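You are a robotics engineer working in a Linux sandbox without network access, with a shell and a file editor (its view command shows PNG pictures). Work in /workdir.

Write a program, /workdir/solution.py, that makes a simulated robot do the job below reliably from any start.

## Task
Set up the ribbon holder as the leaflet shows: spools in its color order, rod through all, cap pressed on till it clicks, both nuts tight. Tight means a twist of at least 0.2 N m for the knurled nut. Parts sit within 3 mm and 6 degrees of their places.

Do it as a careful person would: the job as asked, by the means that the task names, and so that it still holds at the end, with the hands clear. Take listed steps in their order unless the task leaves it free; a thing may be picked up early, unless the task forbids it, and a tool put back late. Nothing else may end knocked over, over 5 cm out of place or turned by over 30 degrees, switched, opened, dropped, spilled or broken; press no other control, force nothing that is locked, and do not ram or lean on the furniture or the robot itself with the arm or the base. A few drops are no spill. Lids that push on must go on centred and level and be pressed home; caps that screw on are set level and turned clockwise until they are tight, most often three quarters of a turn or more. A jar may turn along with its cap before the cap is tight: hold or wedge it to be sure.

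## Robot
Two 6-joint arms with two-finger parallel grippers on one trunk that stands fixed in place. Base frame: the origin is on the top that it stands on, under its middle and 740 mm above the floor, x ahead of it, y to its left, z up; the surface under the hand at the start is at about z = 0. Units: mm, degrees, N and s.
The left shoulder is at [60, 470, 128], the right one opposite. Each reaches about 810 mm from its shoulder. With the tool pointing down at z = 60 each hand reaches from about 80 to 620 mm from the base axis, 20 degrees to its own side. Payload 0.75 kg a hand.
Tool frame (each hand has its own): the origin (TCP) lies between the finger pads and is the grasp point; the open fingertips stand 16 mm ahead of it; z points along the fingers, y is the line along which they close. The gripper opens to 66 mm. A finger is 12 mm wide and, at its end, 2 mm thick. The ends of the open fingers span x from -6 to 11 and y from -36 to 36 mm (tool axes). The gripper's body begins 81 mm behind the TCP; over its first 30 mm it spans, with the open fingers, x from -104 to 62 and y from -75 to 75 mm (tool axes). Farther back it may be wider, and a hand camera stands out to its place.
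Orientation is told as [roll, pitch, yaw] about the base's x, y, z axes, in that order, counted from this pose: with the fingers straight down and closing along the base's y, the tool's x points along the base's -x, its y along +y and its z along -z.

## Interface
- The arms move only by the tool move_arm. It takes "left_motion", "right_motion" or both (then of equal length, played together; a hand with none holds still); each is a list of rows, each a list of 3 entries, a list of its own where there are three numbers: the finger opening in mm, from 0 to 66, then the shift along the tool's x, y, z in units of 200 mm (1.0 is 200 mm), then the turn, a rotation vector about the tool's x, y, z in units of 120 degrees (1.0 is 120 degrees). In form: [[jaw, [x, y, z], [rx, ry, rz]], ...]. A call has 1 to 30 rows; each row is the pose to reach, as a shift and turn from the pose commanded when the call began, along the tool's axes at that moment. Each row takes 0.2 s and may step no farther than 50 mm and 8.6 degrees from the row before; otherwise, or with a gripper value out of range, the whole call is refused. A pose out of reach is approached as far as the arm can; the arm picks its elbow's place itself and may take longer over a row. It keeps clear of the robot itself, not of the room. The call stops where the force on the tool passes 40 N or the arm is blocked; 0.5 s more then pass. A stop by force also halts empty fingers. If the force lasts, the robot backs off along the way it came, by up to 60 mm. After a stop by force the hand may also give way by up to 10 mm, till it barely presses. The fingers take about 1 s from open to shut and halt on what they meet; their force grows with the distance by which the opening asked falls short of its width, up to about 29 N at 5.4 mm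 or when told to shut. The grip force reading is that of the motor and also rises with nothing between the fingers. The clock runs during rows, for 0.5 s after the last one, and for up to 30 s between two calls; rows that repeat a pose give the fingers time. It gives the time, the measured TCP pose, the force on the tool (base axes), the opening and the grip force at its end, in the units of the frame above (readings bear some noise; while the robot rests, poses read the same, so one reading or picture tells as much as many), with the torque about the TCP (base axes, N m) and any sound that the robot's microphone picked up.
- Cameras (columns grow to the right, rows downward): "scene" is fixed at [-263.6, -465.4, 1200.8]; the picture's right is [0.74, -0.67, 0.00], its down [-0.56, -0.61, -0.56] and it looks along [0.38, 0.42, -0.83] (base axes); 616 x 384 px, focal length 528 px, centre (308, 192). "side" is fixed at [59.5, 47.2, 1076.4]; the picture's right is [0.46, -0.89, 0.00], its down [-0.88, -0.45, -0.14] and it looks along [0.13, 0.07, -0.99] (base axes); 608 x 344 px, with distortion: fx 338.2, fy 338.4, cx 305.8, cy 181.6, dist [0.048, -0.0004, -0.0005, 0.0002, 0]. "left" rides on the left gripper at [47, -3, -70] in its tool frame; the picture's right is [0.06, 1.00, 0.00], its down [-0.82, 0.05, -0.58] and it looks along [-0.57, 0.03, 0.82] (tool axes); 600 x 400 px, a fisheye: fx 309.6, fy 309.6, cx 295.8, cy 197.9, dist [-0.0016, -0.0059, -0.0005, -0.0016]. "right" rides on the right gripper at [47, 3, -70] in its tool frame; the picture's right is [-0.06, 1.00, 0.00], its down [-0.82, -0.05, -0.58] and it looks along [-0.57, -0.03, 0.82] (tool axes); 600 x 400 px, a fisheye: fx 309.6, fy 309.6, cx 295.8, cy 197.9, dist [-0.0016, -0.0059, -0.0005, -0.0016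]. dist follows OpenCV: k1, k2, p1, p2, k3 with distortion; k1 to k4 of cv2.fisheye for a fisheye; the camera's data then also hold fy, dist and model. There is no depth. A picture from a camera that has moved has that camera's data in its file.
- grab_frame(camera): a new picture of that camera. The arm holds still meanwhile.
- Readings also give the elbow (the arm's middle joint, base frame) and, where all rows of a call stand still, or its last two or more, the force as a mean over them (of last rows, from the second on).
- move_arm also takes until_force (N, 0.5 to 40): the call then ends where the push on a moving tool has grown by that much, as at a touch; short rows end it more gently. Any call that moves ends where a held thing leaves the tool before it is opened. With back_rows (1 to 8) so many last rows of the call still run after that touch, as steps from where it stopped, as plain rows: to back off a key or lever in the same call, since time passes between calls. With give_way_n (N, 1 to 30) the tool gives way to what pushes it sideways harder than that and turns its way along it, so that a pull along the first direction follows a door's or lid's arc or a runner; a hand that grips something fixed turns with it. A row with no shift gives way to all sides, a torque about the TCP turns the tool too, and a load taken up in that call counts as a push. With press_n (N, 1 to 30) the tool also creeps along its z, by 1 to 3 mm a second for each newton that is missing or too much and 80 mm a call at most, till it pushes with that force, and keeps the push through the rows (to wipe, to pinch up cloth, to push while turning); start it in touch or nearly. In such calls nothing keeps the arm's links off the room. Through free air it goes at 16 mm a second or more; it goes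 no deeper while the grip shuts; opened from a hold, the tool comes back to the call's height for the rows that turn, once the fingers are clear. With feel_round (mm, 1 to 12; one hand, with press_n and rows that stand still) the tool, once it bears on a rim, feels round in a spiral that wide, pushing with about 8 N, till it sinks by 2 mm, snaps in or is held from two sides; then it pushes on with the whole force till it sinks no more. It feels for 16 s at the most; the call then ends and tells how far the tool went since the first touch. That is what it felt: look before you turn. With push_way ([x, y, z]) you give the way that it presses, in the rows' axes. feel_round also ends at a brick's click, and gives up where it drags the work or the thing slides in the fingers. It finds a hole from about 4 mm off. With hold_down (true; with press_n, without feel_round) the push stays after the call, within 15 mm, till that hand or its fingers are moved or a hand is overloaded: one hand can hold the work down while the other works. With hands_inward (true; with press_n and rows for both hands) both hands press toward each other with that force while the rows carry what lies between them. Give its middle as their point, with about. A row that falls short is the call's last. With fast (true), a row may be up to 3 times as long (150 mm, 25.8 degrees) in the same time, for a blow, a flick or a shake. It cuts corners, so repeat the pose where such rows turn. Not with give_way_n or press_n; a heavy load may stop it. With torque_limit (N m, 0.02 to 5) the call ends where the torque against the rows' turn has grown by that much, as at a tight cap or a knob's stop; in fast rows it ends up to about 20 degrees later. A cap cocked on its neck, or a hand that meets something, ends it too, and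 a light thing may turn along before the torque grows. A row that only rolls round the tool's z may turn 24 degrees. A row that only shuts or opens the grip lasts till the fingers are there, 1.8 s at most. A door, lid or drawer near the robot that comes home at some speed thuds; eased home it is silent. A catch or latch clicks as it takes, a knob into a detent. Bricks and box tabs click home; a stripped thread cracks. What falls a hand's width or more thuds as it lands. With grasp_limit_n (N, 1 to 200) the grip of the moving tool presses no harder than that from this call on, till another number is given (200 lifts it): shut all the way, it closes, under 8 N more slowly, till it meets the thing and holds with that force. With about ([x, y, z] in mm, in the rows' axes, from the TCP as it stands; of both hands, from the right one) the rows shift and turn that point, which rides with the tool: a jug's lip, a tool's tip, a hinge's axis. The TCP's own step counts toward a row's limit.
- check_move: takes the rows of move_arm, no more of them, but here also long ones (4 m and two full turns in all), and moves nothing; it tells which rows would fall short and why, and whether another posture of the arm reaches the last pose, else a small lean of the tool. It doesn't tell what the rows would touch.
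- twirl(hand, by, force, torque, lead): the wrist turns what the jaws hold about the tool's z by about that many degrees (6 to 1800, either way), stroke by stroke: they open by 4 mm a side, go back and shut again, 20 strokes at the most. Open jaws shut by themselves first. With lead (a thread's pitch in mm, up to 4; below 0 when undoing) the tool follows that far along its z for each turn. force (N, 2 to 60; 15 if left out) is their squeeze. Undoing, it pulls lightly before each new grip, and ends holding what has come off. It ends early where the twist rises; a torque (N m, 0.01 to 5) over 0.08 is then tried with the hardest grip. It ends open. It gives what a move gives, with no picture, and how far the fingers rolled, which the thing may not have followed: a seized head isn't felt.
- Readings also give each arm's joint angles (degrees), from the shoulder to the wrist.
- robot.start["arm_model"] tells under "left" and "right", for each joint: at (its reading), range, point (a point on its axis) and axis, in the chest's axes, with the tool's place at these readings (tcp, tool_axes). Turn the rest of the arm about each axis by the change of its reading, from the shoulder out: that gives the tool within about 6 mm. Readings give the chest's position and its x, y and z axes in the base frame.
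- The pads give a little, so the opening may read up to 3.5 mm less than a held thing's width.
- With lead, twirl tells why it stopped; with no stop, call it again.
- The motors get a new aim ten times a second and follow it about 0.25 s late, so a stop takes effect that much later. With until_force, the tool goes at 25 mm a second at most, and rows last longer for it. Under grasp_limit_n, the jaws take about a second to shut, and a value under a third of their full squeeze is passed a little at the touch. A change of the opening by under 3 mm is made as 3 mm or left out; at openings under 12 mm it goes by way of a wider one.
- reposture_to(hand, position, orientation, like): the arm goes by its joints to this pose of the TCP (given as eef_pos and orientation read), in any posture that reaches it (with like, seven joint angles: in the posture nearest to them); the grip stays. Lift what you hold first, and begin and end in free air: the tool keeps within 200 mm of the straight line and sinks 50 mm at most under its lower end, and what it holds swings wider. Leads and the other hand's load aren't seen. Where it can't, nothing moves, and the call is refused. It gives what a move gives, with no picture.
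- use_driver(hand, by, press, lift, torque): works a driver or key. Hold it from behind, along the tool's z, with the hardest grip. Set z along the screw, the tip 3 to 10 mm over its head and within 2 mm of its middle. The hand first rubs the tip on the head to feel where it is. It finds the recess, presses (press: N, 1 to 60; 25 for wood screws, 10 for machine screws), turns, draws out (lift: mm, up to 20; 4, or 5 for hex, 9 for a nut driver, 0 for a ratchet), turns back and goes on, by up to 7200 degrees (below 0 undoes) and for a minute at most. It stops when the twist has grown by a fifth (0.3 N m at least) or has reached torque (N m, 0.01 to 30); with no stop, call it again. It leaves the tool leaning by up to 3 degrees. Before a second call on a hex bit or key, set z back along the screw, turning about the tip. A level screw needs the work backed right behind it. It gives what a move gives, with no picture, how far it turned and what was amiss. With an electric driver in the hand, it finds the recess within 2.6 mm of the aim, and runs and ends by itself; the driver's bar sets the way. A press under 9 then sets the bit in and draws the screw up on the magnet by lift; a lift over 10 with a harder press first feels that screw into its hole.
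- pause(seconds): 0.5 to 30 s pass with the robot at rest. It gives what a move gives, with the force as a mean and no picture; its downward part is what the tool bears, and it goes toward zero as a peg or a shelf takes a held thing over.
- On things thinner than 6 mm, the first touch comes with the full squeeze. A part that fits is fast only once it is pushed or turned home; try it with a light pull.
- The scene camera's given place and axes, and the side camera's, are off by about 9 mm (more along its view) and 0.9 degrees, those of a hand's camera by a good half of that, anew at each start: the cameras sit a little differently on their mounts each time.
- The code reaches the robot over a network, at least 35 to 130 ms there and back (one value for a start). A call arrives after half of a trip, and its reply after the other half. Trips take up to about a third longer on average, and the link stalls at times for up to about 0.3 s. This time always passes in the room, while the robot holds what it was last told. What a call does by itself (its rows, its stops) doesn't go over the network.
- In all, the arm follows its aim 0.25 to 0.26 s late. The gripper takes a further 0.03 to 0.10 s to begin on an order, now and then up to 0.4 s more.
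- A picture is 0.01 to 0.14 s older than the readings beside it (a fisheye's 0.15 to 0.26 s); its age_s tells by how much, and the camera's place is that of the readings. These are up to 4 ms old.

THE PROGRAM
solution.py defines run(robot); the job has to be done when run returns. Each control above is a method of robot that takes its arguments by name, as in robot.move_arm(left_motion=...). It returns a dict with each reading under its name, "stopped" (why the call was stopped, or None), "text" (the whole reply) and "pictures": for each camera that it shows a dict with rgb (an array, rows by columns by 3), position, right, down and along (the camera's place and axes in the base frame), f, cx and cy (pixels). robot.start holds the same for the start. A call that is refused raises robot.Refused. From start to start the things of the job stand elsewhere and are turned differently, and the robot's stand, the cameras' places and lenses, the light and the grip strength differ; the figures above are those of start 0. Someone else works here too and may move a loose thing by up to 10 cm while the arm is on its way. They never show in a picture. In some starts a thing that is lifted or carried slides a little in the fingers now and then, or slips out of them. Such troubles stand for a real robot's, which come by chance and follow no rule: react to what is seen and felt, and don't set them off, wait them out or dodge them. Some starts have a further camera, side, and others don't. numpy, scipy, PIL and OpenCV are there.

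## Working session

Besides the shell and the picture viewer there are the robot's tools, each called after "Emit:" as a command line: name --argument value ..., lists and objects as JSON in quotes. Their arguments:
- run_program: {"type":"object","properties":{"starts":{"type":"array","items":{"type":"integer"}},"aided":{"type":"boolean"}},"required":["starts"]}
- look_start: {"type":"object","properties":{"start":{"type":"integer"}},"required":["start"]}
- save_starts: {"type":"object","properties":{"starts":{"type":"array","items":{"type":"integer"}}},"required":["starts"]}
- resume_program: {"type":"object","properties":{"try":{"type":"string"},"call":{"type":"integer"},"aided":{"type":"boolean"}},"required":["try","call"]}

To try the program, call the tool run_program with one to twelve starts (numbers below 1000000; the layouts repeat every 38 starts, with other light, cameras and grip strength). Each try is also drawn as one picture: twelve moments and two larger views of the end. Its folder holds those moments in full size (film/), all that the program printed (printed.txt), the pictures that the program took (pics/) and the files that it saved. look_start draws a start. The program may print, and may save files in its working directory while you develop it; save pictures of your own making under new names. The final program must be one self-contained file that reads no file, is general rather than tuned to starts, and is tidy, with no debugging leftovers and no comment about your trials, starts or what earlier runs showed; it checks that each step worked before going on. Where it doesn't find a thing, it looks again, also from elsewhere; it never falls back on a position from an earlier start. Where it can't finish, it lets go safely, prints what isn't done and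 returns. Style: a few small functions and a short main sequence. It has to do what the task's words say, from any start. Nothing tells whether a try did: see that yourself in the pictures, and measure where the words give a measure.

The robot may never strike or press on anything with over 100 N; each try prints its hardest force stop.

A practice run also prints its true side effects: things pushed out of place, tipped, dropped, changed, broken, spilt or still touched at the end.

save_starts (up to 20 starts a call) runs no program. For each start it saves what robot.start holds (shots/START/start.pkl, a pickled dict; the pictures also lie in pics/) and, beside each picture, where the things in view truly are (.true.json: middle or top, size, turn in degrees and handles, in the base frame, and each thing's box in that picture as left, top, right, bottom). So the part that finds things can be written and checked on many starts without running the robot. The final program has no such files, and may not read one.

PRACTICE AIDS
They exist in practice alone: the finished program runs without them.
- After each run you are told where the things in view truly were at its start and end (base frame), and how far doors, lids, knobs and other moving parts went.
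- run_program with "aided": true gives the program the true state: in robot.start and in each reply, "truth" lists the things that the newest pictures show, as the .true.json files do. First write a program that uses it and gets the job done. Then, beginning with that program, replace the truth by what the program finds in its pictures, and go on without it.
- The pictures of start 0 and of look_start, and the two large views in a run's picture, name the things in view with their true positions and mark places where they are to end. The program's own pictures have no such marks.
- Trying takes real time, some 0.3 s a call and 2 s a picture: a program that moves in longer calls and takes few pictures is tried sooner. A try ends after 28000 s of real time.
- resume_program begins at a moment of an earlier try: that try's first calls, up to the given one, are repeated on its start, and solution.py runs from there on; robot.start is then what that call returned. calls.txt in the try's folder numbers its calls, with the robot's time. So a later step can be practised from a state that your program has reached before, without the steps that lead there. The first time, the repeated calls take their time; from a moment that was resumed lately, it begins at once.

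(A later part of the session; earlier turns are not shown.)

```bash
cd /workdir && cat src/c_parts.py
```

```text
# ---------------------------------------------------------------- the parts
# The holder's frame lies on the table under the rod's middle; y runs along the rod, the studs stand at -x.

TABLE, FLOOR, RAIL_TOP, ROD_HEIGHT, WALL_TOP = -1.3, 10.0, 24.1, 39.0, 59.0
WALL_IN, WALL_OUT, PITCH, ROD_LENGTH = 93.15, 101.2, 38.0, 230.3
STUD_X, STUD_Y, COLLAR_TOP, STUD_TOP = -77.7, 82.2, 19.0, 39.0


def make_holder():
    bodies, blank, holes = [box((-98.3, 42.1), (-WALL_OUT, WALL_OUT), (0, FLOOR))], [], []
    for side in (-1, 1):
        bodies += [plate(42.1, (side * WALL_IN, side * WALL_OUT), FLOOR - 1, WALL_TOP, 8.4),
                   box((-87.2, -63.4), (side * 100, side * 123.2), (0, 1.5)),
                   box((side * 35.2, side * 42.1), (-94, 94), (FLOOR - 1, RAIL_TOP))]
        bodies += [box((side * 26.25, side * 36), (bay * PITCH - 16.55, bay * PITCH + 16.55), (FLOOR - 1, RAIL_TOP))
                   for bay in range(-2, 3)]
        blank += [lathe(2, [(FLOOR, 8), (COLLAR_TOP, 8)], (STUD_X, side * STUD_Y, 0), 12),
                  lathe(2, [(FLOOR, 3.2), (STUD_TOP, 3.2)], (STUD_X, side * STUD_Y, 0), 8)]
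        holes += [(1, side, (0, side * WALL_OUT, ROD_HEIGHT), 5.45), (1, -side, (0, side * WALL_IN, ROD_HEIGHT), 5.45)]
    return Shape('holder', bodies, holes, blank, step=2.5)


def finger_pair(opening, outline):
    """Two bodies; the outline lists corners of a finger's inner face as (x, z, thickness)."""
    return [np.array([[x, side * (opening / 2 + y), z] for x, z, thick in outline for y in (0, thick)])
            for side in (-1, 1)]


@lru_cache
def make_fingers(opening):
    """Both fingers in the tool's frame."""
    tips = finger_pair(opening, ((-1.3, 15.9, 1.5), (8.6, 15.9, 1.5), (22.3, -40, 17.3), (-11.4, -40, 17.3)))
    roots = finger_pair(opening - 1, ((-13, -34, 20), (23, -34, 20), (34, -50, 20), (34, -66, 20), (-20, -66, 20)))
    return Shape('dark', tips, blank=roots, step=1.0)


def spins(axis, step):
    return [pose(turn=axis * angle) for angle in range(0, 360, step)]


def grip(centre, closing, tilt=0.0):
    """A tool pose in a part's frame: down on it, closing along a level heading, tilted about that line."""
    return pose(centre, Z * (closing - 90)) @ DOWN @ pose(turn=Y * tilt)


class Kind:
    """A kind of part.

    rests: ways to lie, each a pose over the ground with what then carries the part
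    yaws, area: the headings to try, and the size of the patch of its first colour that gives it away
    symmetries: turns that leave it the same
    grips: tool poses in its frame, each with the width between the fingers and a cost
    lead: the shift from its seat at which putting it in begins
    rough: the shape as it looks from afar"""

    def __init__(self, name, shape, rests, yaws, area, symmetries, grips, lead, rough=None):
        self.name, self.shape, self.rests, self.yaws, self.area = name, shape, rests, yaws, area
        self.symmetries, self.grips, self.lead, self.rough = symmetries, grips, lead, rough or shape


def lying(height, turn=(0, 0, 0), support=None):
    return pose(Z * height, turn), support and Shape('wood', [box(*support)])


def make_spool(colour):
    discs = [lathe(1, [(start, radius), (end, radius)], sides=40)
             for start, end, radius in ((-14.1, -12.8, 28), (-12.8, 12.8, 27), (12.8, 14.1, 28))]
    rings = [(1, side, (0, side * 14.1, 0), radius) for side in (-1, 1) for radius in (11.4, 13.5, 25.85)]
    shape = Shape(f'{colour} white', discs, rings)
    rough = Shape(colour, discs[1:2], [(1, side, (0, side * 12.8, 0), 11.8) for side in (-1, 1)])
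    rests = [lying(33, support=((-30, 30), (-28, 28), (-33, -19))), lying(28), lying(14, X * 90)]
    grips = [(grip((0, 0, 0), 0, tilt) @ pose((-3, 0, -8)), 56, abs(tilt)) for tilt in (0, -45, 45)]
    grips += [(grip((0, 0, 20), 90) @ pose(-X * 3), 28, 30)]
    return Kind(f'{colour} spool', shape, rests, range(0, 180, 12), (500, 4500),
                [a @ b for a in spins(Y, 10) for b in spins(Z, 180)], grips, Z * 62, rough)


HOLDER = make_holder()
HAND = Shape('dark', [box((-18, 18), (-76, 76), (-95, -68)), box((18, 64), (-14, 14), (-88, -64)),
                      box((-114, -30), (-33, 33), (-132, -84)), box((-40, 40), (-40, 40), (-220, -92))], step=50)
LEAFLET = Shape('white', [np.array([[x, y, z] for x, z in ((0, 0), (193, 0), (152, 265)) for y in (-210, 210)])], step=5)
SPOOLS = {colour: make_spool(colour) for colour in ('red', 'orange', 'yellow', 'green', 'blue')}
DIVIDER = Kind(
    'divider',
    Shape('white', [plate(34.6, (-2.1, 2.1), -28, 16, 7.5, 1)], [(1, s, (0, s * 2.1, 0), 7.2) for s in (-1, 1)], step=1.5),
    [lying(33, support=((-30, 30), (-17, 17), (-33, -17))), lying(28), lying(2, X * 90)], range(0, 180, 6), (150, 9000),
    spins(Z, 180),
    [(grip((0, 0, 8), 90, tilt) @ pose((-3, 0, -6)), 4, 0) for tilt in (0, -15, 15, -30, 30)], Z * 28)
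ROD = Kind(
    'rod',
    Shape('dark white steel', [lathe(1, [*rounded(-12, 10.85, 2.2), (11.3, 10.85)]),
                               lathe(1, [(10, 4.85), (221, 4.85), (ROD_LENGTH, 2.4)], sides=24)]),
    [lying(22, support=((-16, 16), (20, 195), (-22, 2))), lying(11, X * -1.6)], range(0, 360, 3), (250, 1200),
    spins(Y, 10),
    [(grip((0, 0, 0), 180, tilt) @ pose((-3, 0, -7)), 22, cost) for tilt, cost in ((-15, 35), (-25, 0), (-35, 0), (-45, 0), (-55, 0))],
    Y * -239 + Z * 8)
CAP = Kind(
    'cap',
    Shape('dark', [lathe(1, [(-11.5, 11.6), *rounded(11.5, 11.6, 4.1)])], [(1, -1, (0, -11.5, 0), 5.5)], step=1),
    [lying(11.3), lying(12, X * -90)], range(-90, 90, 15), (250, 1200),
    spins(Y, 10),
    [(grip((0, 2, 0), closing, way * tilt) @ pose((-3, 0, -8)), 22, cost)
     for closing, way, cost in ((0, -1, 0), (180, 1, 40)) for tilt in (25, 35, 50)], Y * 32)
BAR = Kind(
    'guide bar',
    Shape('pink', [box((-9, 9), (-97.1, 97.1), (-5.4, 5.4))],
          [(2, side, (0, end * STUD_Y, side * 5.4), 3.55) for side in (-1, 1) for end in (-1, 1)]),
    [lying(5.5), lying(9, Y * 90)], range(0, 180, 3), (1000, 6500),
    [a @ b for a in spins(Y, 180) for b in spins(Z, 180)],
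    [(grip((0, along, -2.5), 180, tilt) @ pose(-Z * (16 + abs(tilt) / 8)), 18, abs(along - 20) / 4)
     for along in (20, 0, 45, -25, -50) for tilt in (0, -15, 15, -30, 30)], Z * 34)
NUT = Kind(
    'nut',
    Shape('brass', [lathe(2, [(-4.3, 13.25), (4.3, 13.25)])], [(2, 1, (0, 0, 4.3), 3.1)],
          blank=[lathe(2, [(-8.7, 6), (-4, 6)], sides=8)], step=1),
    [lying(8.7)], [0], (250, 1200),
    spins(Z, 15),
    [(grip((0, 0, -5), 90, tilt) @ pose(-Z * (16 + abs(tilt) / 8)), 26.5, tilt * 5) for tilt in (0, 20, 40)], Z * 23)
PARTS = {BAR: 1, NUT: 2, **{spool: 1 for spool in SPOOLS.values()}, ROD: 1, CAP: 1, DIVIDER: 4}
```

```bash
cd /workdir && cat src/d_vision.py
```

```text
# ---------------------------------------------------------------- pictures

# hue from, hue to, least and most saturation, least and most brightness (the table's is 1)
COLOURS = {
    'holder': (105, 165, 0.12, 0.6, 0.12, 9),
    'pink': (320, 355, 0.2, 0.7, 0.2, 9),
    'brass': (33, 52, 0.58, 2, 0.15, 1.3),
    'white': (5, 80, 0.025, 0.38, 0.45, 9),
    'dark': (0, 360, -1, 0.3, -1, 0.53),
    'steel': (0, 360, -1, 0.045, -1, 9),
    'red': (348, 372, 0.4, 2, 0.2, 9),
    'orange': (13, 28, 0.58, 2, 0.5, 9),
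    'yellow': (36, 58, 0.45, 2, 0.3, 9),
    'green': (112, 165, 0.36, 2, 0.15, 9),
    'blue': (203, 235, 0.36, 2, 0.2, 9),
}
TABLE_RGB = np.array([0.92, 0.98, 1.0])


def ramp(value, edge, width):
    return np.clip((value - edge) / width + 0.5, 0, 1)


class Picture:
    """A hand camera's picture, white-balanced, with the camera's pose and what hides parts of it."""

    def __init__(self, data, frame, gains):
        self.data, self.frame, self.hiding = data, frame, []
        self.rgb = data['rgb'].astype(np.float32) * np.float32(gains)
        shades = self.rgb[::3, ::3].reshape(-1, 3) / TABLE_RGB
        table = shades[(np.ptp(shades, axis=1) < 0.07 * shades[:, 1]) & (shades[:, 1] > 0.45), 1]
        if len(table) > 1500:
            self.rgb /= np.median(table)
        self.hsv = cv2.cvtColor(cv2.GaussianBlur(self.rgb, (0, 0), 0.8), cv2.COLOR_RGB2HSV)
        self.focal = np.array([data['f'], data['fy']])
        self.centre = np.array([data['cx'], data['cy']])
        self.masks = {}
        self.clear = np.zeros(self.rgb.shape[:2], np.float32)
        cv2.circle(self.clear, tuple(self.centre.astype(int).tolist()), int(self.focal[0]) - 4, 1.0, -1)
        cv2.rectangle(self.clear, (0, 0), (self.clear.shape[1] - 1, self.clear.shape[0] - 1), 0.0, 7)

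    def bend(self, angle):
        return angle * (1 + sum(k * angle ** (2 * n + 2) for n, k in enumerate(self.data['dist'])))

    def project(self, points):
        local = apply(inv(self.frame), points)
        radius = np.hypot(local[..., 0], local[..., 1]) + 1e-9
        angle = np.minimum(np.arctan2(radius, local[..., 2]), 1.4)
        return local[..., :2] * (self.bend(angle) / radius)[..., None] * self.focal + self.centre

    def rays(self, pixels):
        offset = (np.asarray(pixels, float) - self.centre) / self.focal
        angle = bent = np.linalg.norm(offset, axis=-1, keepdims=True)
        for _ in range(4):
            angle = angle + bent - self.bend(angle)
        return np.concatenate([unit(offset) * np.sin(angle), np.cos(angle)], axis=-1) @ self.frame[:3, :3].T

    def at_height(self, pixels, height):
        rays = self.rays(pixels)
        return self.frame[:3, 3] + rays * (height - self.frame[2, 3]) / np.minimum(rays[..., 2:], -1e-3)

    def slant(self, points):
        """The angle from the vertical at which the camera sees points."""
        return np.degrees(np.arccos(unit(self.frame[:3, 3] - points)[..., 2]))

    def covered(self, shape, frame):
        """Which pixels a shape covers."""
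        rows, columns = self.clear.shape
        rays = self.rays(np.mgrid[1.5:columns:4, 1.5:rows:4].T.reshape(-1, 2)) @ frame[:3, :3]
        hit = np.isfinite(shape.depth(apply(inv(frame), self.frame[:3, 3]), rays))
        return cv2.dilate(cv2.resize(np.float32(hit).reshape(-1, columns // 4), (columns, rows)), None, iterations=2)

    def shows(self, pixels):
        return sample(self.clear, pixels) > 0.6

    def unhidden(self, points, things):
        """Which points lie behind none of the things."""
        free = np.ones(len(points), bool)
        for shape, frame in things:
            eye = apply(inv(frame), self.frame[:3, 3])
            free[free] = shape.depth(eye, apply(inv(frame), points[free]) - eye) > 0.995
        return free

    def mask(self, colour):
        """How well each pixel matches a colour, from 0 to 1."""
        if ' ' in colour and colour not in self.masks:
            self.masks[colour] = np.max([self.mask(each) for each in colour.split()], axis=0)
        if colour not in self.masks:
            hue, saturation, value = cv2.split(self.hsv)
            low, high, pale, deep, dim, bright = COLOURS[colour]
            fits = ramp(saturation, pale, 0.02 + 0.2 * abs(pale)) * ramp(-saturation, -deep, 0.08)
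            fits *= ramp(value, dim, 0.1) * ramp(-value, -bright, 0.15)
            if high - low < 360:
                fits *= ramp(-np.abs(wrap(hue - (low + high) / 2)), (low - high) / 2, 8)
            if colour == 'dark':
                fits *= 1 - self.mask('holder')
            self.masks[colour] = fits.astype(np.float32)
        return self.masks[colour]


def sample(image, pixels):
    if pixels.size == 0:
        return np.zeros(pixels.shape[:-1] + image.shape[2:], np.float32)
    grid = np.float32(pixels).reshape(-1, pixels.shape[-2], 2)
    values = cv2.remap(image, grid, None, cv2.INTER_LINEAR, borderMode=cv2.BORDER_REPLICATE)
    return values.reshape(pixels.shape[:-1] + image.shape[2:])


# ---------------------------------------------------------------- fitting shapes to edges


def visible_edges(picture, shape, frame, outline_only):
    """Edge points that should show: their indices, pixels, outward normals and which lie on the outline."""
    eye = apply(inv(frame), picture.frame[:3, 3])
    facing = (shape.faces * unit(eye - shape.points)[:, None]).sum(2)
    contour = (facing.prod(1) < 0) & (outline_only | (facing.max(1) > 0.12 * shape.sharp)) & ~shape.of_hole
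    crease = shape.sharp & (facing.min(1) > 0.2) | shape.of_hole & (facing[:, 0] > 0.2)
    index = np.flatnonzero(contour if outline_only else contour | crease)
    index = index[picture.unhidden(apply(frame, shape.points[index]), [(shape, frame)])]
    points = apply(frame, shape.points[index])
    pixels = picture.project(points)
    along = unit(picture.project(points + 0.1 * shape.tangents[index] @ frame[:3, :3].T) - pixels)
    normals = along[:, ::-1] * [1, -1]
    outward = picture.project(points + 0.1 * shape.faces[index].sum(1) @ frame[:3, :3].T) - pixels
    normals *= np.sign((normals * outward).sum(1))[:, None]
    beyond = picture.rays(pixels + 3 * normals) @ frame[:3, :3]
    outline = contour[index] & np.isinf(shape.depth(eye, beyond))
    keep = outline if outline_only else np.ones(len(index), bool)
    return index[keep], pixels[keep], normals[keep], outline[keep]


def match_edges(picture, shape, frame, reach):
    """Looks up to reach pixels across each edge; returns points, pixels found, normals and weights."""
    coarse = reach > 5
    edges = visible_edges(picture, shape, frame, coarse)
    seen = picture.shows(edges[1]) & picture.unhidden(apply(frame, shape.points[edges[0]]), picture.hiding)
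    index, pixels, normals, outline = (part[seen] for part in edges)
    if len(index) == 0:
        return np.zeros((0, 3)), pixels, normals, np.zeros(0)
    stride = 1.0 if coarse else 0.5
    steps = np.arange(-reach - 3, reach + 3.1, stride)
    lines = pixels[:, None] + steps[:, None] * normals[:, None]
    fits = sample(picture.mask(shape.colour), lines)
    before, after = np.roll(fits, int(2.5 / stride), 1), np.roll(fits, -int(2.5 / stride), 1)
    if coarse:
        strength = -gaussian_filter1d(fits, 1.5, axis=1, order=1) * 0.5
    else:
        along = normals[:, None, ::-1] * [1, -1]
        colours = sum(sample(picture.rgb, lines + k * along) for k in (-1.2, 0, 1.2)) / 3
        slope = gaussian_filter1d(colours, 1.4, axis=1, order=1) / stride
        grey = slope.mean(2)
        strength = np.sqrt(grey ** 2 + 3 * ((slope - grey[..., None]) ** 2).sum(2))
    peak = (strength >= np.roll(strength, 1, 1)) & (strength > np.roll(strength, -1, 1)) & (np.abs(steps) <= reach)
    gate = np.where(outline[:, None], np.clip(1.5 * (before - after), 0, 1), np.maximum(before, after))
    if 'steel' in shape.colour and not coarse:
        gate = np.maximum(gate, 0.7)
    score = np.minimum(strength, 0.12) * gate * peak * picture.shows(lines)
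    rows, best = np.arange(len(index)), np.clip((score * np.exp(-(steps / reach) ** 2)).argmax(1), 1, len(steps) - 2)
    low, top, high = (strength[rows, best + k] for k in (-1, 0, 1))
    offset = steps[best] + stride * np.clip(0.5 * (high - low) / (2 * top - low - high + 1e-9), -1, 1)
    return shape.points[index], pixels + offset[:, None] * normals, normals, ramp(score[rows, best], 0.035, 0.05)


def edge_system(picture, matches, frame, pivot):
    """Edge misses in pixels, and how they change as the thing moves about the pivot."""
    local, found, normals, _ = matches
    points = apply(frame, local)
    pixels = picture.project(points)
    pull = np.stack([((picture.project(points + 0.01 * axis) - pixels) * normals).sum(1) * 100
                     for axis in pivot[:3, :3].T], axis=1)
    turn = np.cross(apply(inv(pivot), points), pull) * np.pi / 180
    return ((found - pixels) * normals).sum(1), np.c_[pull, turn]


class Fit:
    """A fitted pose, the share of edges that agree with it, their number and what they tell about it."""

    def __init__(self, frame, share, count, information):
        self.frame, self.share, self.count, self.information = frame, share, count, information
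        self.merit = share * count


def fit(shape, pictures, guess, sigma, reaches=(12, 8, 4, 3, 2), pivot=None):
    """Moves a shape from a guess onto its edges; sigma is the guess's doubt along and about the pivot's axes."""
    pivot = guess if pivot is None else pivot
    offset, prior, change = inv(pivot) @ guess, np.diag(1.0 / np.square(sigma)), np.zeros(6)
    for reach in reaches:
        matches = [match_edges(picture, shape, pivot @ offset, reach) for picture in pictures]
        trust = np.concatenate([match[3] for match in matches])
        for scale in (0.6, 0.35, 0.25):
            systems = [edge_system(p, m, pivot @ offset, pivot) for p, m in zip(pictures, matches)]
            miss, slope = (np.concatenate(part) for part in zip(*systems))
            weight = trust / (1 + (miss / (scale * reach)) ** 2) ** 2 / max(1.0, reach / 3) ** 2
            information = slope.T @ (slope * weight[:, None])
            step = np.linalg.solve(information + prior, slope.T @ (weight * miss) - prior @ change)
            change += step
            pivot = pivot @ pose(step[:3], step[3:])
    agree = int(((np.abs(miss) < 1.0) & (trust > 0.3)).sum())
    return Fit(pivot @ offset, agree / max(1, len(miss)), agree, information)


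def best_fit(shape, pictures, guesses, *settings):
    return max((fit(shape, pictures, guess, *settings) for guess in guesses), key=lambda each: each.merit)


def outline_scores(shape, picture, frame, shifts):
    """For each shift of a pose: how well the outline frames the shape's colour, and how much of it shows."""
    index, _, normals, _ = visible_edges(picture, shape, frame, True)
    if len(index) < 8:
        return np.zeros((2, len(shifts)))
    some = slice(None, None, 1 + len(index) // 70)
    pixels = picture.project(apply(frame, shape.points[index[some]]) + shifts[:, None])
    mask, shown = picture.mask(shape.colour), picture.shows(pixels)
    contrast = sum(sample(mask, pixels - k * normals[some]) - sample(mask, pixels + k * normals[some]) for k in (1.5, 4))
    return (contrast * shown).mean(1) / 2, shown.mean(1)


def level_grid(span, stride):
    steps = np.arange(-span, span + 0.1, stride)
    return np.array([[x, y, 0] for x in steps for y in steps])


def seek(shape, pictures, guess, shifts, yaws=(0,), most=1):
    """The shifts and turns of a guess, apart from each other, whose outlines best frame the shape's colour."""
    frames = [pose(guess[:3, 3], Z * yaw) @ shifted(guess, -guess[:3, 3]) for yaw in yaws]
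    scores = np.array([sum(outline_scores(shape, picture, frame, shifts)[0] for picture in pictures)
                       for frame in frames])
    best = []
    while len(best) < most and (not best or scores.max() > 0.2):
        turn, place = np.unravel_index(scores.argmax(), scores.shape)
        best.append(shifted(frames[turn], shifts[place]))
        scores[:, np.linalg.norm(shifts - shifts[place], axis=1) < 25] = -1
    return best


def blobs(picture, colour, height):
    """For each patch of a colour, the 3 mm cells that it would cover if it lay at that height."""
    mask = cv2.morphologyEx(np.uint8(picture.mask(colour) * picture.clear > 0.5), cv2.MORPH_OPEN, np.ones((3, 3)))
    count, labels = cv2.connectedComponents(cv2.morphologyEx(mask, cv2.MORPH_CLOSE, np.ones((7, 7))))
    for label in range(1, count):
        points = picture.at_height(np.argwhere(labels == label)[:, ::-1], height)
        points = points[picture.slant(points) < 52]
        if len(points) > 40:
            cells = np.unique((points[:, :2] / 3).round(), axis=0) * 3
            yield np.c_[cells, np.zeros(len(cells))]


def contrast(shape, pictures, frame):
    """How well a shape's outline frames its colour in the pictures, up to 1."""
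    framed, shown = sum(np.ravel(outline_scores(shape, picture, frame, np.zeros((1, 3)))) for picture in pictures)
    return framed / max(shown, 0.5)


def refit(kind, pictures, guess, doubt=5.0):
    """Fits a resting part anew; returns a score up to 1 and its pose."""
    points = apply(guess, kind.rough.points[::5])
    pictures = [picture for picture in pictures if picture.shows(picture.project(points)).mean() > 0.4]
    pictures.sort(key=lambda picture: picture.slant(points.mean(0)))
    pictures = pictures[:1] + [picture for picture in pictures[1:2] if picture.slant(points.mean(0)) < 40]
    if not pictures:
        return 0.0, guess
    nearest = min(norm(picture.frame[:3, 3] - guess[:3, 3]) for picture in pictures)
    reaches = [reach for reach in (30, 20, 12, 8, 6) if reach < 600 * doubt / nearest] + [4, 3, 2]
    sigma = doubt, doubt, 1, 0.3, 0.3, 8
    found = fit(kind.rough, pictures, guess, sigma, reaches, pose(guess[:3, 3]))
    if nearest < 160 and kind.shape is not kind.rough:
        found = fit(kind.shape, pictures, found.frame, sigma, (4, 3, 2), pose(found.frame[:3, 3]))
    return found.share * contrast(kind.rough, pictures, found.frame), found.frame


def sightings(kind, rest, pictures, ground):
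    """Where the pictures may show a part that rests in this way, as (score, pose)."""
    patches = [(picture.slant(cells.mean(0)), picture, cells) for picture in pictures
               for cells in blobs(picture, kind.rough.colour.split()[0], rest[2, 3]) if kind.area[0] < 9 * len(cells) < kind.area[1]]
    tried = []
    for _, picture, cells in sorted(patches, key=lambda patch: patch[0]):
        middle = cells.mean(0)
        if ground(middle) is None or sum(norm(middle - other) < 10 for other in tried) > 1:
            continue
        tried.append(middle)
        shifts = (cells - middle)[::1 + len(cells) // 300]
        for guess in seek(kind.rough, [picture], shifted(rest, middle + Z * ground(middle)), shifts, kind.yaws, 4):
            if contrast(kind.rough, [picture], guess) > 0.2:
                yield refit(kind, pictures, guess)


def table_gains(rgb):
    """Gains that give the table, which fills most of a picture's upper part, its known colour."""
    pixels = np.float32(rgb[10:140, 60:540]).reshape(-1, 3) + 1
    plain = (pixels.min(1) > 0.62 * pixels.max(1)) & (pixels.max(1) > 60) & (pixels[:, 2] > 0.9 * pixels[:, 1])
    return TABLE_RGB / np.median(pixels[plain] if plain.sum() > 2000 else pixels, axis=0)
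```

```bash
cd /workdir && cat src/e_arm.py src/f_calib.py
```

```text
# ---------------------------------------------------------------- an arm

JOINTS = [0, 1, 3, 4, 5, 6]
OPEN = 66.0
STIFFNESS = np.array([2.6, 6.0, 6.5, 1.3, 2.5, 1.0])  # N m for each degree that a joint trails its command
HOLDER_NEAR = np.array([345.0, 110.0, 0.0])
UPPER_ARM, ELBOW_LIMIT = 306.0, 446.0  # the elbow keeps this side of a y at which it would near the wall


class Trouble(Exception):
    """A step did not work."""


def rotation_of(columns, position):
    frame = pose(position)
    frame[:3, :3] = Rotation.from_matrix(np.transpose(columns)).as_matrix()
    return frame


def lag(angles, way):
    """How far a command must lie beyond joint angles: for the arm's weight, and for friction the way they go."""
    sin, cos = (f(np.radians([angles[1] + 11, angles[1] + angles[2], angles[3], angles[4]])) for f in (np.sin, np.cos))
    reach = 1.04 * sin[0] + 0.75 * sin[1] + 0.23 * (sin[1] * cos[3] + cos[1] * sin[3] * cos[2])
    sag = np.array([0, -reach, -0.37 * sin[1], 0.53 * sin[1] * sin[2] * sin[3], 0, 0])
    return sag + way * np.array([0.14, 0.38 + 0.52 * abs(reach), 0.32, 0.14, 0.2, 0.17])


class Arm:
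    """One arm, with its joint errors, its friction and its camera's place."""

    def __init__(self, robot, side):
        self.robot, self.side, self.other = robot, side, None
        model = robot.start['arm_model'][side]
        self.chest = rotation_of(robot.start['chest axes'], robot.start['chest position'])
        self.axes, self.points = unit(np.array(model['axis'])[JOINTS]), np.array(model['point'])[JOINTS]
        self.rest, self.limits = np.array(model['at'])[JOINTS], np.array(model['range'])[JOINTS].T
        self.home = rotation_of(model['tool_axes'], model['tcp'])
        self.base = pose(-HOLDER_NEAR)
        self.offsets = np.zeros(6)
        self.trims, self.lost = np.zeros((2, 6)), True
        self.jaw, self.thing, self.held, self.width, self.snapped = OPEN, None, None, 0.0, False
        self.note(robot.start)
        self.command = self.angles.copy()
        data = robot.start['pictures'][side]
        camera = rotation_of([data['right'], data['down'], data['along']], data['position'])
        self.mount = inv(self.forward(self.angles)) @ self.base @ camera
        self.gains = table_gains(data['rgb'])

    def chain(self, angles):
        """The tool's pose at these joint angles, and how it moves per degree of each joint."""
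        frame, axes, points = self.base @ self.chest, [], []
        for axis, point, change in zip(self.axes, self.points, angles - self.rest):
            turn = pose(turn=axis * change)
            turn[:3, 3] = point - turn[:3, :3] @ point
            frame = frame @ turn
            axes.append(frame[:3, :3] @ axis)
            points.append(apply(frame, point))
        frame = frame @ self.home
        return frame, np.c_[np.radians(np.cross(axes, frame[:3, 3] - np.array(points))), axes].T

    def forward(self, angles):
        return self.chain(angles)[0]

    def solve(self, goal, angles):
        """Joint angles for a pose, found from the given ones; None if it is out of reach."""
        for _ in range(40):
            frame, slopes = self.chain(angles)
            miss = np.r_[goal[:3, 3] - frame[:3, 3], twist(goal @ inv(frame))[3:]]
            if norm(miss) < 0.002:
                return angles
            step = np.linalg.solve(slopes.T @ slopes + 1e-4 * np.eye(6), slopes.T @ miss)
            angles = angles + step / max(1.0, np.abs(step[:5]).max() / 15)
            angles[2] = max(angles[2], 4.0)
        return None

    def posture(self, goal, margin=8):
        """Joint angles for a true pose, well inside their ranges; None if there are none."""
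        offset = apply(inv(self.base @ self.chest), goal[:3, 3]) - self.points[1]
        swing = self.rest[0] + self.axes[0, 2] * wrap(heading(offset) - heading(self.points[4] - self.points[1]))
        angles = self.solve(goal, np.array([swing, 15, 80, 0, 80, 0]))
        if angles is None:
            return None
        angles[5] = wrap(angles[5])
        slack = np.minimum(angles - self.offsets - self.limits[0], self.limits[1] - angles + self.offsets)
        return angles if slack.min() > margin and slack[2] > 2 * margin and angles[4] > 15 else None

    def clears_wall(self, angles):
        """Whether the elbow, which leans back when the hand is near the shoulder, keeps off the wall on the left."""
        if angles is None or angles[1] < -34:
            return False
        swing, lean = np.radians([angles[0], -11 - angles[1]])
        return self.shoulder[1] + UPPER_ARM * np.sin(lean) * np.sin(swing) < ELBOW_LIMIT

    def note(self, reply):
        self.reply = reply
        turn = Rotation.from_euler('xyz', reply[f'{self.side}_orientation'], degrees=True).as_rotvec(degrees=True)
        read = np.array(reply[f'{self.side}_joint angles'])[JOINTS]
        frame, slopes = self.chain(read)
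        told = self.base @ pose(reply[f'{self.side}_eef_pos'], turn) @ DOWN
        miss = np.r_[told[:3, 3] - frame[:3, 3], twist(told @ inv(frame))[3:]]
        weights = np.repeat([1 / 0.13, 1 / 0.04], 3) ** 2
        self.angles = read + np.linalg.solve(slopes.T * weights @ slopes + np.eye(6) / 0.035 ** 2,
                                             slopes.T * weights @ miss)
        self.opening = reply[f'{self.side}_opening']
        self.force, self.torque = (np.array(reply[f'{self.side}_{name}']) for name in ('force', 'ft_torque'))

    @property
    def shoulder(self):
        return apply(self.base @ self.chest, self.points[1])

    @property
    def tool(self):
        """Where the tool truly is."""
        return self.forward(self.angles + self.offsets)

    def rows(self, commands):
        start = inv(self.forward(self.command))
        steps = [twist(start @ self.forward(command)) for command in commands]
        for before, step in zip(steps, steps[1:]):
            step[3:] -= 360 * unit(step[3:]) * (norm(step[3:] - before[3:]) > 180)
        return {f'{self.side}_motion': [[self.jaw, (step[:3] / 200).tolist(), (step[3:] / 120).tolist()] for step in steps]}

    def play(self, commands, **options):
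        """Sends a list of joint commands as rows of move_arm, and minds that the hand keeps what it holds."""
        for first in range(0, len(commands), 30):
            batch = commands[first:first + 30]
            self.note(self.robot.move_arm(**self.rows(batch), **options))
            self.command = batch[-1]
            for sound in re.findall(r'\b(snap|click|pop)\b', self.reply['text']):
                self.snapped = self.other.snapped = sound != 'pop'
            if self.reply['stopped']:
                log('STOPPED', self.side, self.reply['stopped'])
                for arm in (self, self.other):
                    arm.lose_track(self.reply)
                break
        if self.thing and ('left the tool' in (self.reply['stopped'] or '') or self.opening < 0.4 * self.width):
            log('DROP', self.thing.kind.name, self.opening, self.width, twist(self.tool))
            thing, self.thing = self.thing, None
            raise Trouble(f'the {thing.kind.name} slipped out of the fingers')

    def lose_track(self, reply):
        """Guesses the command after the robot has changed it by itself."""
        self.note(reply)
        self.command, self.lost = self.ahead(self.angles), True

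    def ahead(self, angles, way=0):
        """The command that brings the joints to these readings if they come that way."""
        return angles + lag(angles, way) + (self.trims[0] * (1 + way) + self.trims[1] * (1 - way)) / 2

    def path(self, start, goal, speed):
        """True joint angles, row by row, along a straight line; big turns go the way the wrist allows."""
        frame = self.forward(start)
        change = twist(inv(frame) @ goal)
        swings = norm(change[3:]) > 25 or norm(change[:3]) > 200
        end = self.posture(goal, 3) if swings else self.solve(goal, start)
        if end is None:
            raise Trouble(f'the {self.side} arm does not reach {goal[:3, 3].round()}')
        turn = np.abs(end - start)[3:].max() if swings else 0
        count = int(np.ceil(max(norm(change[:3]) / speed, norm(change[3:]) / 6, turn / 6, 1)))
        route = []
        for part in np.arange(1, count + 1) / count:
            between = start + part * (end - start)
            waypoint = self.forward(between) if swings else frame @ pose(turn=part * change[3:])
            waypoint[:3, 3] = frame[:3, 3] + part * (goal[:3, 3] - frame[:3, 3])
            exact = self.solve(waypoint, between)
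            route.append(between if exact is None else exact)
        return route

    def route(self, goals, speed=30):
        """Joint readings, row by row, from here through true poses."""
        route = [self.angles + self.offsets]
        for goal in goals:
            route += self.path(route[-1], goal, speed)
        return np.array(route) - self.offsets

    def accepts(self, route):
        """Whether the robot would follow a route without coming too near itself."""
        rows = self.rows(route[np.linspace(0, len(route) - 1, 31).round().astype(int)[1:]])
        return 'every row is in reach' in self.robot.check_move(**rows)['text']

    def drive(self, route, learn=True, **options):
        """Follows joint readings with commands that lead them; in free air it learns by how much they must."""
        anchor, ways, run = route[0], [np.zeros(6)], np.zeros(6)
        for angles in route[1:]:
            moves = np.abs(angles - anchor) > 0.08
            way = np.where(moves, np.sign(angles - anchor), ways[-1])
            run = run * (way == ways[-1]) + np.abs(angles - anchor) * moves
            anchor = np.where(moves, angles, anchor)
            ways.append(way)
        commands = [self.ahead(angles, way) for angles, way in zip(route, [ways[1], *ways[1:]])]
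        self.play(self.bridged(commands + commands[-1:]), **options)
        if learn and not self.lost:
            miss = np.clip(route[-1] - self.angles, -0.6, 0.6) * (run > 0.5)
            self.trims = np.clip(self.trims + 0.2 * miss * [ways[-1] > 0, ways[-1] < 0], -0.7, 0.7)

    def move(self, *goals, speed=30, **options):
        """Takes the tool through true poses; speed is mm a row."""
        self.drive(self.route(goals, speed), **options)

    def press(self, force, rows=4):
        """Pushes from where the tool is with about this force, in N along the holder's axes."""
        load = np.degrees(self.chain(self.angles)[1][:3].T @ force) / 1000
        goal = self.ahead(self.angles) + load / STIFFNESS
        self.play(self.bridged([*np.linspace(self.command, goal, rows + 1)[1:], goal]))

    def spin(self, angle):
        """Turns the last joint alone."""
        angles = np.linspace(self.command[5], angle, int(abs(angle - self.command[5]) / 20) + 3)[1:]
        self.play([np.r_[self.command[:5], each] for each in angles])

    def run_up(self, goal, back, tolerance=1.0, tries=3):
        """Comes to a pose in free air from some way back, again while it misses that line."""
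        for _ in range(tries):
            self.move(shifted(goal, back), goal, speed=4)
            if norm(np.cross(self.tool[:3, 3] - goal[:3, 3], unit(back))) < tolerance:
                break
        log('  run up', _ + 1, self.tool[:3, 3] - goal[:3, 3])

    def bridged(self, commands):
        """The commands, with more put in wherever a step is too long for one row."""
        result = [self.command]
        for command in commands:
            step = twist(inv(self.forward(result[-1])) @ self.forward(command))
            count = int(max(norm(step[:3]) / 45, norm(step[3:]) / 8)) + 1
            result += list(np.linspace(result[-1], command, count + 1)[1:])
        return result[1:]

    def restart(self, goal=None):
        """Goes to a pose in free air by an absolute order, so that the commanded pose is known again."""
        angles = self.ahead(self.angles if goal is None else self.posture(goal, 3) - self.offsets)
        frame = inv(self.base) @ self.forward(angles)
        turn = Rotation.from_matrix((frame @ DOWN)[:3, :3]).as_euler('xyz', degrees=True)
        try:
            self.note(self.robot.reposture_to(hand=self.side, position=frame[:3, 3].tolist(), orientation=turn.tolist(),
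                                              like=np.insert(angles, 2, 0).tolist()))
        except self.robot.Refused as refusal:
            log('RESTART REFUSED', refusal)
            return False
        self.command, self.lost = angles, False
        return True

    def set_jaw(self, opening, relax=True):
        """Moves the fingers; unless told otherwise, the arm stops pushing."""
        self.jaw = float(np.clip(opening, 0, OPEN))
        self.play(self.bridged([self.ahead(self.angles) if relax else self.command] * 2))

    def settle(self, seconds=0.6):
        self.note(self.robot.pause(seconds=seconds))

    def look(self):
        self.settle()
        data = self.robot.grab_frame(camera=self.side)['pictures'][self.side]
        return self.picture(data)

    def picture(self, data):
        """A picture of this hand's camera, with the fingers masked."""
        picture = Picture(data, self.tool @ self.mount, self.gains)
        picture.clear *= 1 - picture.covered(make_fingers(max(round(self.opening), 1)), self.tool)
        return picture


# ---------------------------------------------------------------- calibration on the holder

ORIGIN = np.eye(4)
# the tool's yaw, its lean sideways and towards the shoulder, and its distance from the holder
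CALIBRATION_VIEWS = ((0, 0, 0, 190), (50, -15, 0, 130), (100, 10, 10, 150), (30, 20, 20, 110),
                     (-40, 0, 25, 170), (-90, -15, 0, 120), (-45, 15, 0, 100), (10, -10, 5, 100))
# doubts about the base's pose, the joint readings and the camera's mount
CALIBRATION_DOUBT = np.r_[100, 100, 5, 0.7, 0.7, 20, [0.6] * 3, [3] * 3, [5] * 3, [0.5] * 3]


def hand_pose(position, yaw=0.0, lean=(0, 0, 0)):
    """The tool pointing down, turned by yaw, then leaned by a rotation vector."""
    return pose(position, lean) @ pose(turn=Z * yaw) @ DOWN


def backed(frame, distance):
    return frame @ pose(-Z * distance)


class Calibration:
    """Finds where an arm stands in the holder's frame, its joints' errors and its camera's mount."""

    def __init__(self, arm):
        self.arm, self.base, self.mount = arm, arm.base, arm.mount
        self.state, self.sightings = np.zeros(18), {}

    def adopt(self, state):
        self.arm.base = pose(state[:3], state[3:6]) @ self.base
        self.arm.offsets = state[6:12].copy()
        self.arm.mount = pose(state[12:15], state[15:]) @ self.mount

    def misses(self, state):
        self.adopt(state)
        arm, result = self.arm, [state / CALIBRATION_DOUBT]
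        for angles, seen, scale in self.sightings.values():
            tool = ORIGIN if angles is None else arm.forward(angles + arm.offsets)
            result.append(scale @ twist(inv(tool @ arm.mount @ seen)))
        return np.concatenate(result)

    def add(self, angles, picture, found, floor):
        """Takes in a sighting of the holder, or of the fingers if there are no joint angles."""
        doubt = 9 * inv(found.information + 1e-3 * np.eye(6)) + np.diag(np.repeat(floor, 3) ** 2)
        self.sightings[picture] = angles, inv(picture.frame) @ found.frame, np.linalg.cholesky(inv(doubt)).T
        for _ in range(3):
            miss = self.misses(self.state)
            slopes = np.array([self.misses(self.state + step) - miss for step in 0.01 * np.eye(18)]) * 100
            weight = np.r_[np.ones(18), 1 / np.hypot(1, miss[18:] / 3)]
            self.state -= np.linalg.solve(slopes * weight @ slopes.T, slopes * weight @ miss)
        self.adopt(self.state)

    def see_holder(self, angles, picture):
        picture.frame = self.arm.forward(angles + self.arm.offsets) @ self.arm.mount
        found = fit(HOLDER, [picture], ORIGIN, (6, 6, 6, 2, 2, 2), (20, 12, 8, 4, 3, 2))
        for span, turn in ((24, 8), (90, 24)):
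            if found.share < 0.75:
                guess = seek(HOLDER, [picture], ORIGIN, level_grid(span, span / 12), np.arange(-turn, turn + 1, 4))[0]
                other = fit(HOLDER, [picture], guess, (15, 15, 15, 4, 4, 4), (20, 12, 12, 8, 4, 4, 3, 2))
                found = max(found, other, key=lambda each: each.count)
        if found.share > 0.6 and found.count > 100:
            self.add(angles, picture, found, (0.2, 0.08))

    def see_fingers(self, picture):
        picture = Picture(picture.data, self.arm.mount, self.arm.gains)
        found = fit(make_fingers(self.arm.opening), [picture], ORIGIN, (5, 5, 5, 1, 1, 2), (30, 20, 12, 8, 4, 3, 2))
        if found.share > 0.5:
            self.add(None, picture, found, (0.3, 0.4))

    def run(self):
        arm, views = self.arm, []
        target = np.array([-20, np.sign(arm.shoulder[1]) * 25, 30])
        for yaw, sideways, least, distance in CALIBRATION_VIEWS:
            out = unit((target - arm.shoulder) * [1, 1, 0])
            yaw = heading(out) + yaw * np.sign(arm.shoulder[1])
            tools = [backed(hand_pose(target, yaw, np.cross(out, Z) * lean + out * sideways), distance)
                     for lean in range(least, 46, 5)]
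            tools = [tool for tool in tools if arm.posture(tool, 12) is not None and tool[2, 3] > 105]
            if tools:
                arm.move(tools[0])
                picture = arm.look()
                views.append((arm.angles, picture))
                self.see_holder(*views[-1])
        for angles, picture in views[:3]:
            self.see_fingers(picture)
            self.see_holder(angles, picture)
        if sum(picture in self.sightings for _, picture in views) < 4:
            raise Trouble(f'the {arm.side} camera does not find the holder')
        log(len(self.sightings), self.state, 'rms', np.sqrt((self.misses(self.state)[18:] ** 2).mean()))
```

```bash
cd /workdir && cat src/g_cell.py
```

```text
# ---------------------------------------------------------------- what is where

# where the hands wait and look from, in the robot's frame: x, y, yaw and the lean back towards the robot
PARK = {'left': (295, 400, 0, 0), 'right': (285, -300, 0, 0)}
LOOKOUTS = {'left': ((200, 345, 110, 0), (130, 190, 0, 15), (225, 220, 0, 0), (345, 150, 0, 0), (455, 310, 0, -8),
                     (475, 480, 0, 0), (345, 440, 0, 0), (235, 410, 0, 0)),
            'right': ((130, -140, 0, 10), (215, -130, 0, 0), (345, -90, 0, 0), (420, -190, 0, -8), (345, -300, 0, 0),
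                      (225, -270, 0, 10))}
LOOK_HEIGHT = 240.0
SURVEY_SHIFTS = ((0, 0), (20, -35), (-25, -50))
WORK_AREA = np.array([[-380, -620], [340, 480]])  # in the holder's frame
ROBOT_FEET = ((0, 0, 65), (60, 470, 90), (60, -470, 90))  # x, y and radius
# heights to which a hand rises where it is, and over its goal
TRAVEL_HEIGHTS = ((0, 0), (90, 90), (120, 120), (160, 160), (210, 210), (0, 120), (120, 0), (0, 160), (160, 0),
                  (90, 210), (210, 90))


class Thing:
    def __init__(self, kind, frame, support=None):
        self.kind, self.frame, self.support = kind, frame, support and (support, frame.copy())

    @property
    def body(self):
        return self.kind.shape, self.frame

    def apart(self, other):
        return norm(self.frame[:2, 3] - other.frame[:2, 3]) > 15 and gap(self.body, other.body) > -1.5


def raised(frame, height):
    return shifted(frame, Z * max(0.0, height - frame[2, 3]))


class Cell:
    """The arms and all that is known of the table, in the holder's frame."""

    def __init__(self, robot):
        self.arms = self.left, self.right = Arm(robot, 'left'), Arm(robot, 'right')
        self.left.other, self.right.other = self.right, self.left
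        self.fixed, self.loose, self.seated, self.views = [(HOLDER, ORIGIN)], [], [], []
        self.leaflet, self.drawn = None, False

    def obstacles(self, without=None):
        return self.fixed + [thing.body for thing in self.loose + self.seated if thing is not without]

    def ground(self, point):
        """The height of what a part would lie on there; None outside the work area."""
        place = apply(inv(self.left.base), point)[:2]
        free = all(norm(place - (x, y)) > radius for x, y, radius in ROBOT_FEET)
        if free and ((point[:2] > WORK_AREA[0]) & (point[:2] < WORK_AREA[1])).all():
            return FLOOR if HOLDER.distances(np.array([[point[0], point[1], FLOOR / 2]]))[0] < 0 else TABLE
        return None

    def room(self, bodies, without=None):
        """The least distance of bodies from the table and from all other things."""
        least = min(apply(frame, shape.corners)[:, 2].min() - TABLE for shape, frame in bodies)
        return min(least, *(gap(body, other) for body in bodies for other in self.obstacles(without)))

    def station(self, arm, x, y, yaw, lean):
        return hand_pose(apply(arm.base, (x, y, LOOK_HEIGHT)), yaw, Y * lean)

    def is_clear(self, arm, goals):
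        """Whether the arm reaches through poses and keeps clear of all things, except where it starts and ends."""
        try:
            route = arm.route(goals, 15) + arm.offsets
        except Trouble:
            return False
        if not all(arm.clears_wall(angles) for angles in route[3:]):
            return False
        bodies = [(make_fingers(arm.jaw if arm.thing is None else round(arm.opening)), ORIGIN), (HAND, ORIGIN)]
        bodies += [(arm.thing.kind.shape, arm.held)] if arm.thing else []
        tools = [arm.forward(angles) for angles in route]
        rooms = np.array([self.room([(shape, tool @ frame) for shape, frame in bodies], arm.thing) for tool in tools])
        steps = np.arange(len(tools))
        return (rooms >= np.minimum(np.minimum(rooms[0] - 1 + steps, rooms[-1] - 1 + steps[::-1]), 12)).all()

    def ways(self, arm, goal):
        """Lists of poses that lead up, across and down to a goal, clear of all things."""
        ways = [[raised(arm.tool, here), raised(goal, there), goal] for here, there in TRAVEL_HEIGHTS]
        middle = self.station(arm, *PARK[arm.side])
        ways += [[raised(arm.tool, height), middle, raised(goal, height), goal] for height in (160, 0)]
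        return (goals for goals in ways if self.is_clear(arm, goals))

    def way(self, arm, goal, *beyond):
        """The first of these ways that also keeps clear of the robot; None if none does."""
        return next((goals for goals in self.ways(arm, goal) if arm.accepts(arm.route([*goals, *beyond], 15))), None)

    def make_room(self, arm):
        """Parks the other arm, unless it holds something."""
        for other in self.arms:
            park = self.station(other, *PARK[other.side])
            if other is not arm and other.thing is None and norm(other.tool[:3, 3] - park[:3, 3]) > 30:
                self.follow(other, park)

    def travel(self, arm, goal):
        self.make_room(arm)
        self.follow(arm, goal)

    def follow(self, arm, goal):
        if arm.lost and arm.tool[2, 3] > 40:
            arm.restart()
        goals = self.way(arm, goal)
        if goals is None:
            raise Trouble(f'there is no way for the {arm.side} arm to {goal[:3, 3].round()}')
        arm.move(*goals)
        miss = twist(inv(goal) @ arm.tool)
        if arm.reply['stopped'] or norm(miss[:3]) > 16 or norm(miss[3:]) > 3:
            log('MISS', goal[:3, 3], miss)
            arm.lost = True
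            raise Trouble(f'the {arm.side} arm was held up on its way')

    def watch(self, arm, target, yaws, lean, distance):
        """Takes a hand to where its camera sees a point at a slant, facing the first of some headings that it can."""
        for yaw in yaws:
            tool = backed(hand_pose(target, yaw, pose(turn=Z * yaw)[:3, 1] * -lean), distance)
            if arm.posture(tool) is not None and self.way(arm, tool):
                return self.travel(arm, tool)
        raise Trouble(f'the {arm.side} camera cannot be brought to {np.round(target)}')

    def look(self, arm):
        picture = arm.look()
        self.mask(picture)
        return picture

    def mask(self, picture):
        picture.hiding = [(HOLDER, ORIGIN)] + [thing.body for thing in self.seated]
        if self.leaflet is not None:
            picture.clear *= 1 - picture.covered(LEAFLET, self.leaflet)

    def survey(self, shift=(0, 0)):
        """Pictures of the whole work area from above."""
        self.views = []
        for arm in self.arms:
            for x, y, yaw, lean in LOOKOUTS[arm.side]:
                try:
                    self.travel(arm, self.station(arm, x + shift[0], y + shift[1], yaw, lean))
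                    self.views.append(self.look(arm))
                except Trouble as trouble:
                    log('LOOKOUT', trouble)
                    continue

    def find(self, kind, pictures, count=1):
        """Adds up to so many parts of a kind from the pictures to the loose things; returns how many."""
        found = []
        for rank, (rest, support) in enumerate(kind.rests):
            found += [(score * (0.85 if rank else 1), Thing(kind, frame, support))
                      for score, frame in sightings(kind, rest, pictures, self.ground) if score > 0.12]
            best = []
            for score, thing in sorted(found, key=lambda each: -each[0]):
                others = self.loose + self.seated + [other for _, other in best]
                if len(best) < count and all(thing.apart(other) for other in others):
                    best.append((score, thing))
            if sum(score > 0.3 for score, _ in best) == count:
                break
        log('find', kind.name, [(round(float(score), 2), twist(thing.frame)[[0, 1, 2, 5]].round().astype(int).tolist()) for score, thing in best])
        self.loose += [thing for _, thing in best]
        self.fixed += [thing.support for _, thing in best if thing.support]
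        return len(best)

    def take_stock(self):
        """Finds in the last survey all parts that are not yet in their seats."""
        for picture in self.views: keep('survey', picture, [], 1)
        stale = [thing.support for thing in self.loose]
        self.fixed, self.loose = [body for body in self.fixed if not any(body is each for each in stale)], []
        for kind, count in PARTS.items():
            count -= sum(thing.kind is kind for thing in self.seated)
            for picture in self.views:
                picture.masks.clear()
            if count:
                self.find(kind, self.views, count)
        self.views = []

    def find_leaflet(self):
        guess = self.left.base @ pose((495, 80, TABLE))
        shifts = np.array([[x, y, 0] for x in range(-60, 61, 5) for y in range(-260, 261, 10)])
        pictures = [picture for picture in self.views if picture.frame[0, 3] > guess[0, 3] - 230]
        found = fit(LEAFLET, pictures, seek(LEAFLET, pictures, guess, shifts, range(-12, 13, 3))[0],
                    (10, 15, 1, 0.3, 1, 3), (12, 8, 4, 3))
        log('leaflet', twist(found.frame), found.share, found.count)
        return found.frame if found.share > 0.35 and found.count > 100 else None


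def read_order(leaflet, pictures):
    """The spools' colours from left to right in the leaflet's view from above; None if they can't be read."""
    slope = unit(np.array([152.0, 0, 265]))
    votes = np.zeros((5, len(SPOOLS)))
    for place in range(5):
        patch = np.array([slope * up - Y * (96 + 19 * place + aside) for up in range(52, 69, 2) for aside in (-3, 0, 3)])
        for picture in pictures:
            pixels = picture.project(apply(leaflet, patch))
            if picture.shows(pixels).all() and norm(picture.frame[:3, 3] - apply(leaflet, patch[0])) < 420:
                votes[place] += [sample(picture.mask(colour), pixels).mean() for colour in SPOOLS]
    order = [list(SPOOLS)[best] for best in votes.argmax(1)]
    log('order', order, votes.max(1), votes.sum(1))
    sure = votes.max(1) > np.maximum(0.5, 0.65 * votes.sum(1))
    return order if len(set(order)) == 5 and sure.all() else None


def spot_holder(arm, picture):
    """Sets the arm's base roughly from a picture of the holder; returns whether it showed."""
    patches = [cells for cells in blobs(picture, 'holder', 25) if 9 * len(cells) > 5000]
    if patches:
        guess = pose(max(patches, key=len).mean(0))
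        frame = seek(HOLDER, [picture], guess, level_grid(110, 5), range(-12, 13, 4))[0]
        found = fit(HOLDER, [picture], frame, (15, 15, 15, 4, 4, 4), (20, 12, 12, 8, 4, 4, 3, 2))
        log(arm.side, 'spot', found.share, found.count, twist(found.frame))
        if found.share > 0.5 and found.count > 60:
            arm.base = inv(pose(found.frame[:3, 3] * [1, 1, 0])) @ arm.base
            return True
    return False


def get_ready(cell):
    """Calibrates both arms, finds the parts and reads the leaflet; returns the colour order."""
    left, right = cell.arms
    right.restart(cell.station(right, *PARK['right']))
    for x, y in ((300, 230), (300, 110), (220, 250), (400, 200), (220, 80)):
        left.restart(cell.station(left, x, y, 0, 0))
        if spot_holder(left, left.look()):
            break
    else:
        raise Trouble('the holder is nowhere to be seen')
    Calibration(left).run()
    left.move(cell.station(left, *PARK['left']))
    right.base = left.base
    Calibration(right).run()
    for shift in SURVEY_SHIFTS:
        cell.survey(shift)
        leaflet = cell.find_leaflet()
        order = leaflet is not None and read_order(leaflet, cell.views)
        if order:
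            break
    else:
        raise Trouble('the leaflet could not be read')
    cell.leaflet = leaflet
    cell.fixed.append((LEAFLET, leaflet))
    for picture in cell.views:
        cell.mask(picture)
    cell.take_stock()
    return order
```

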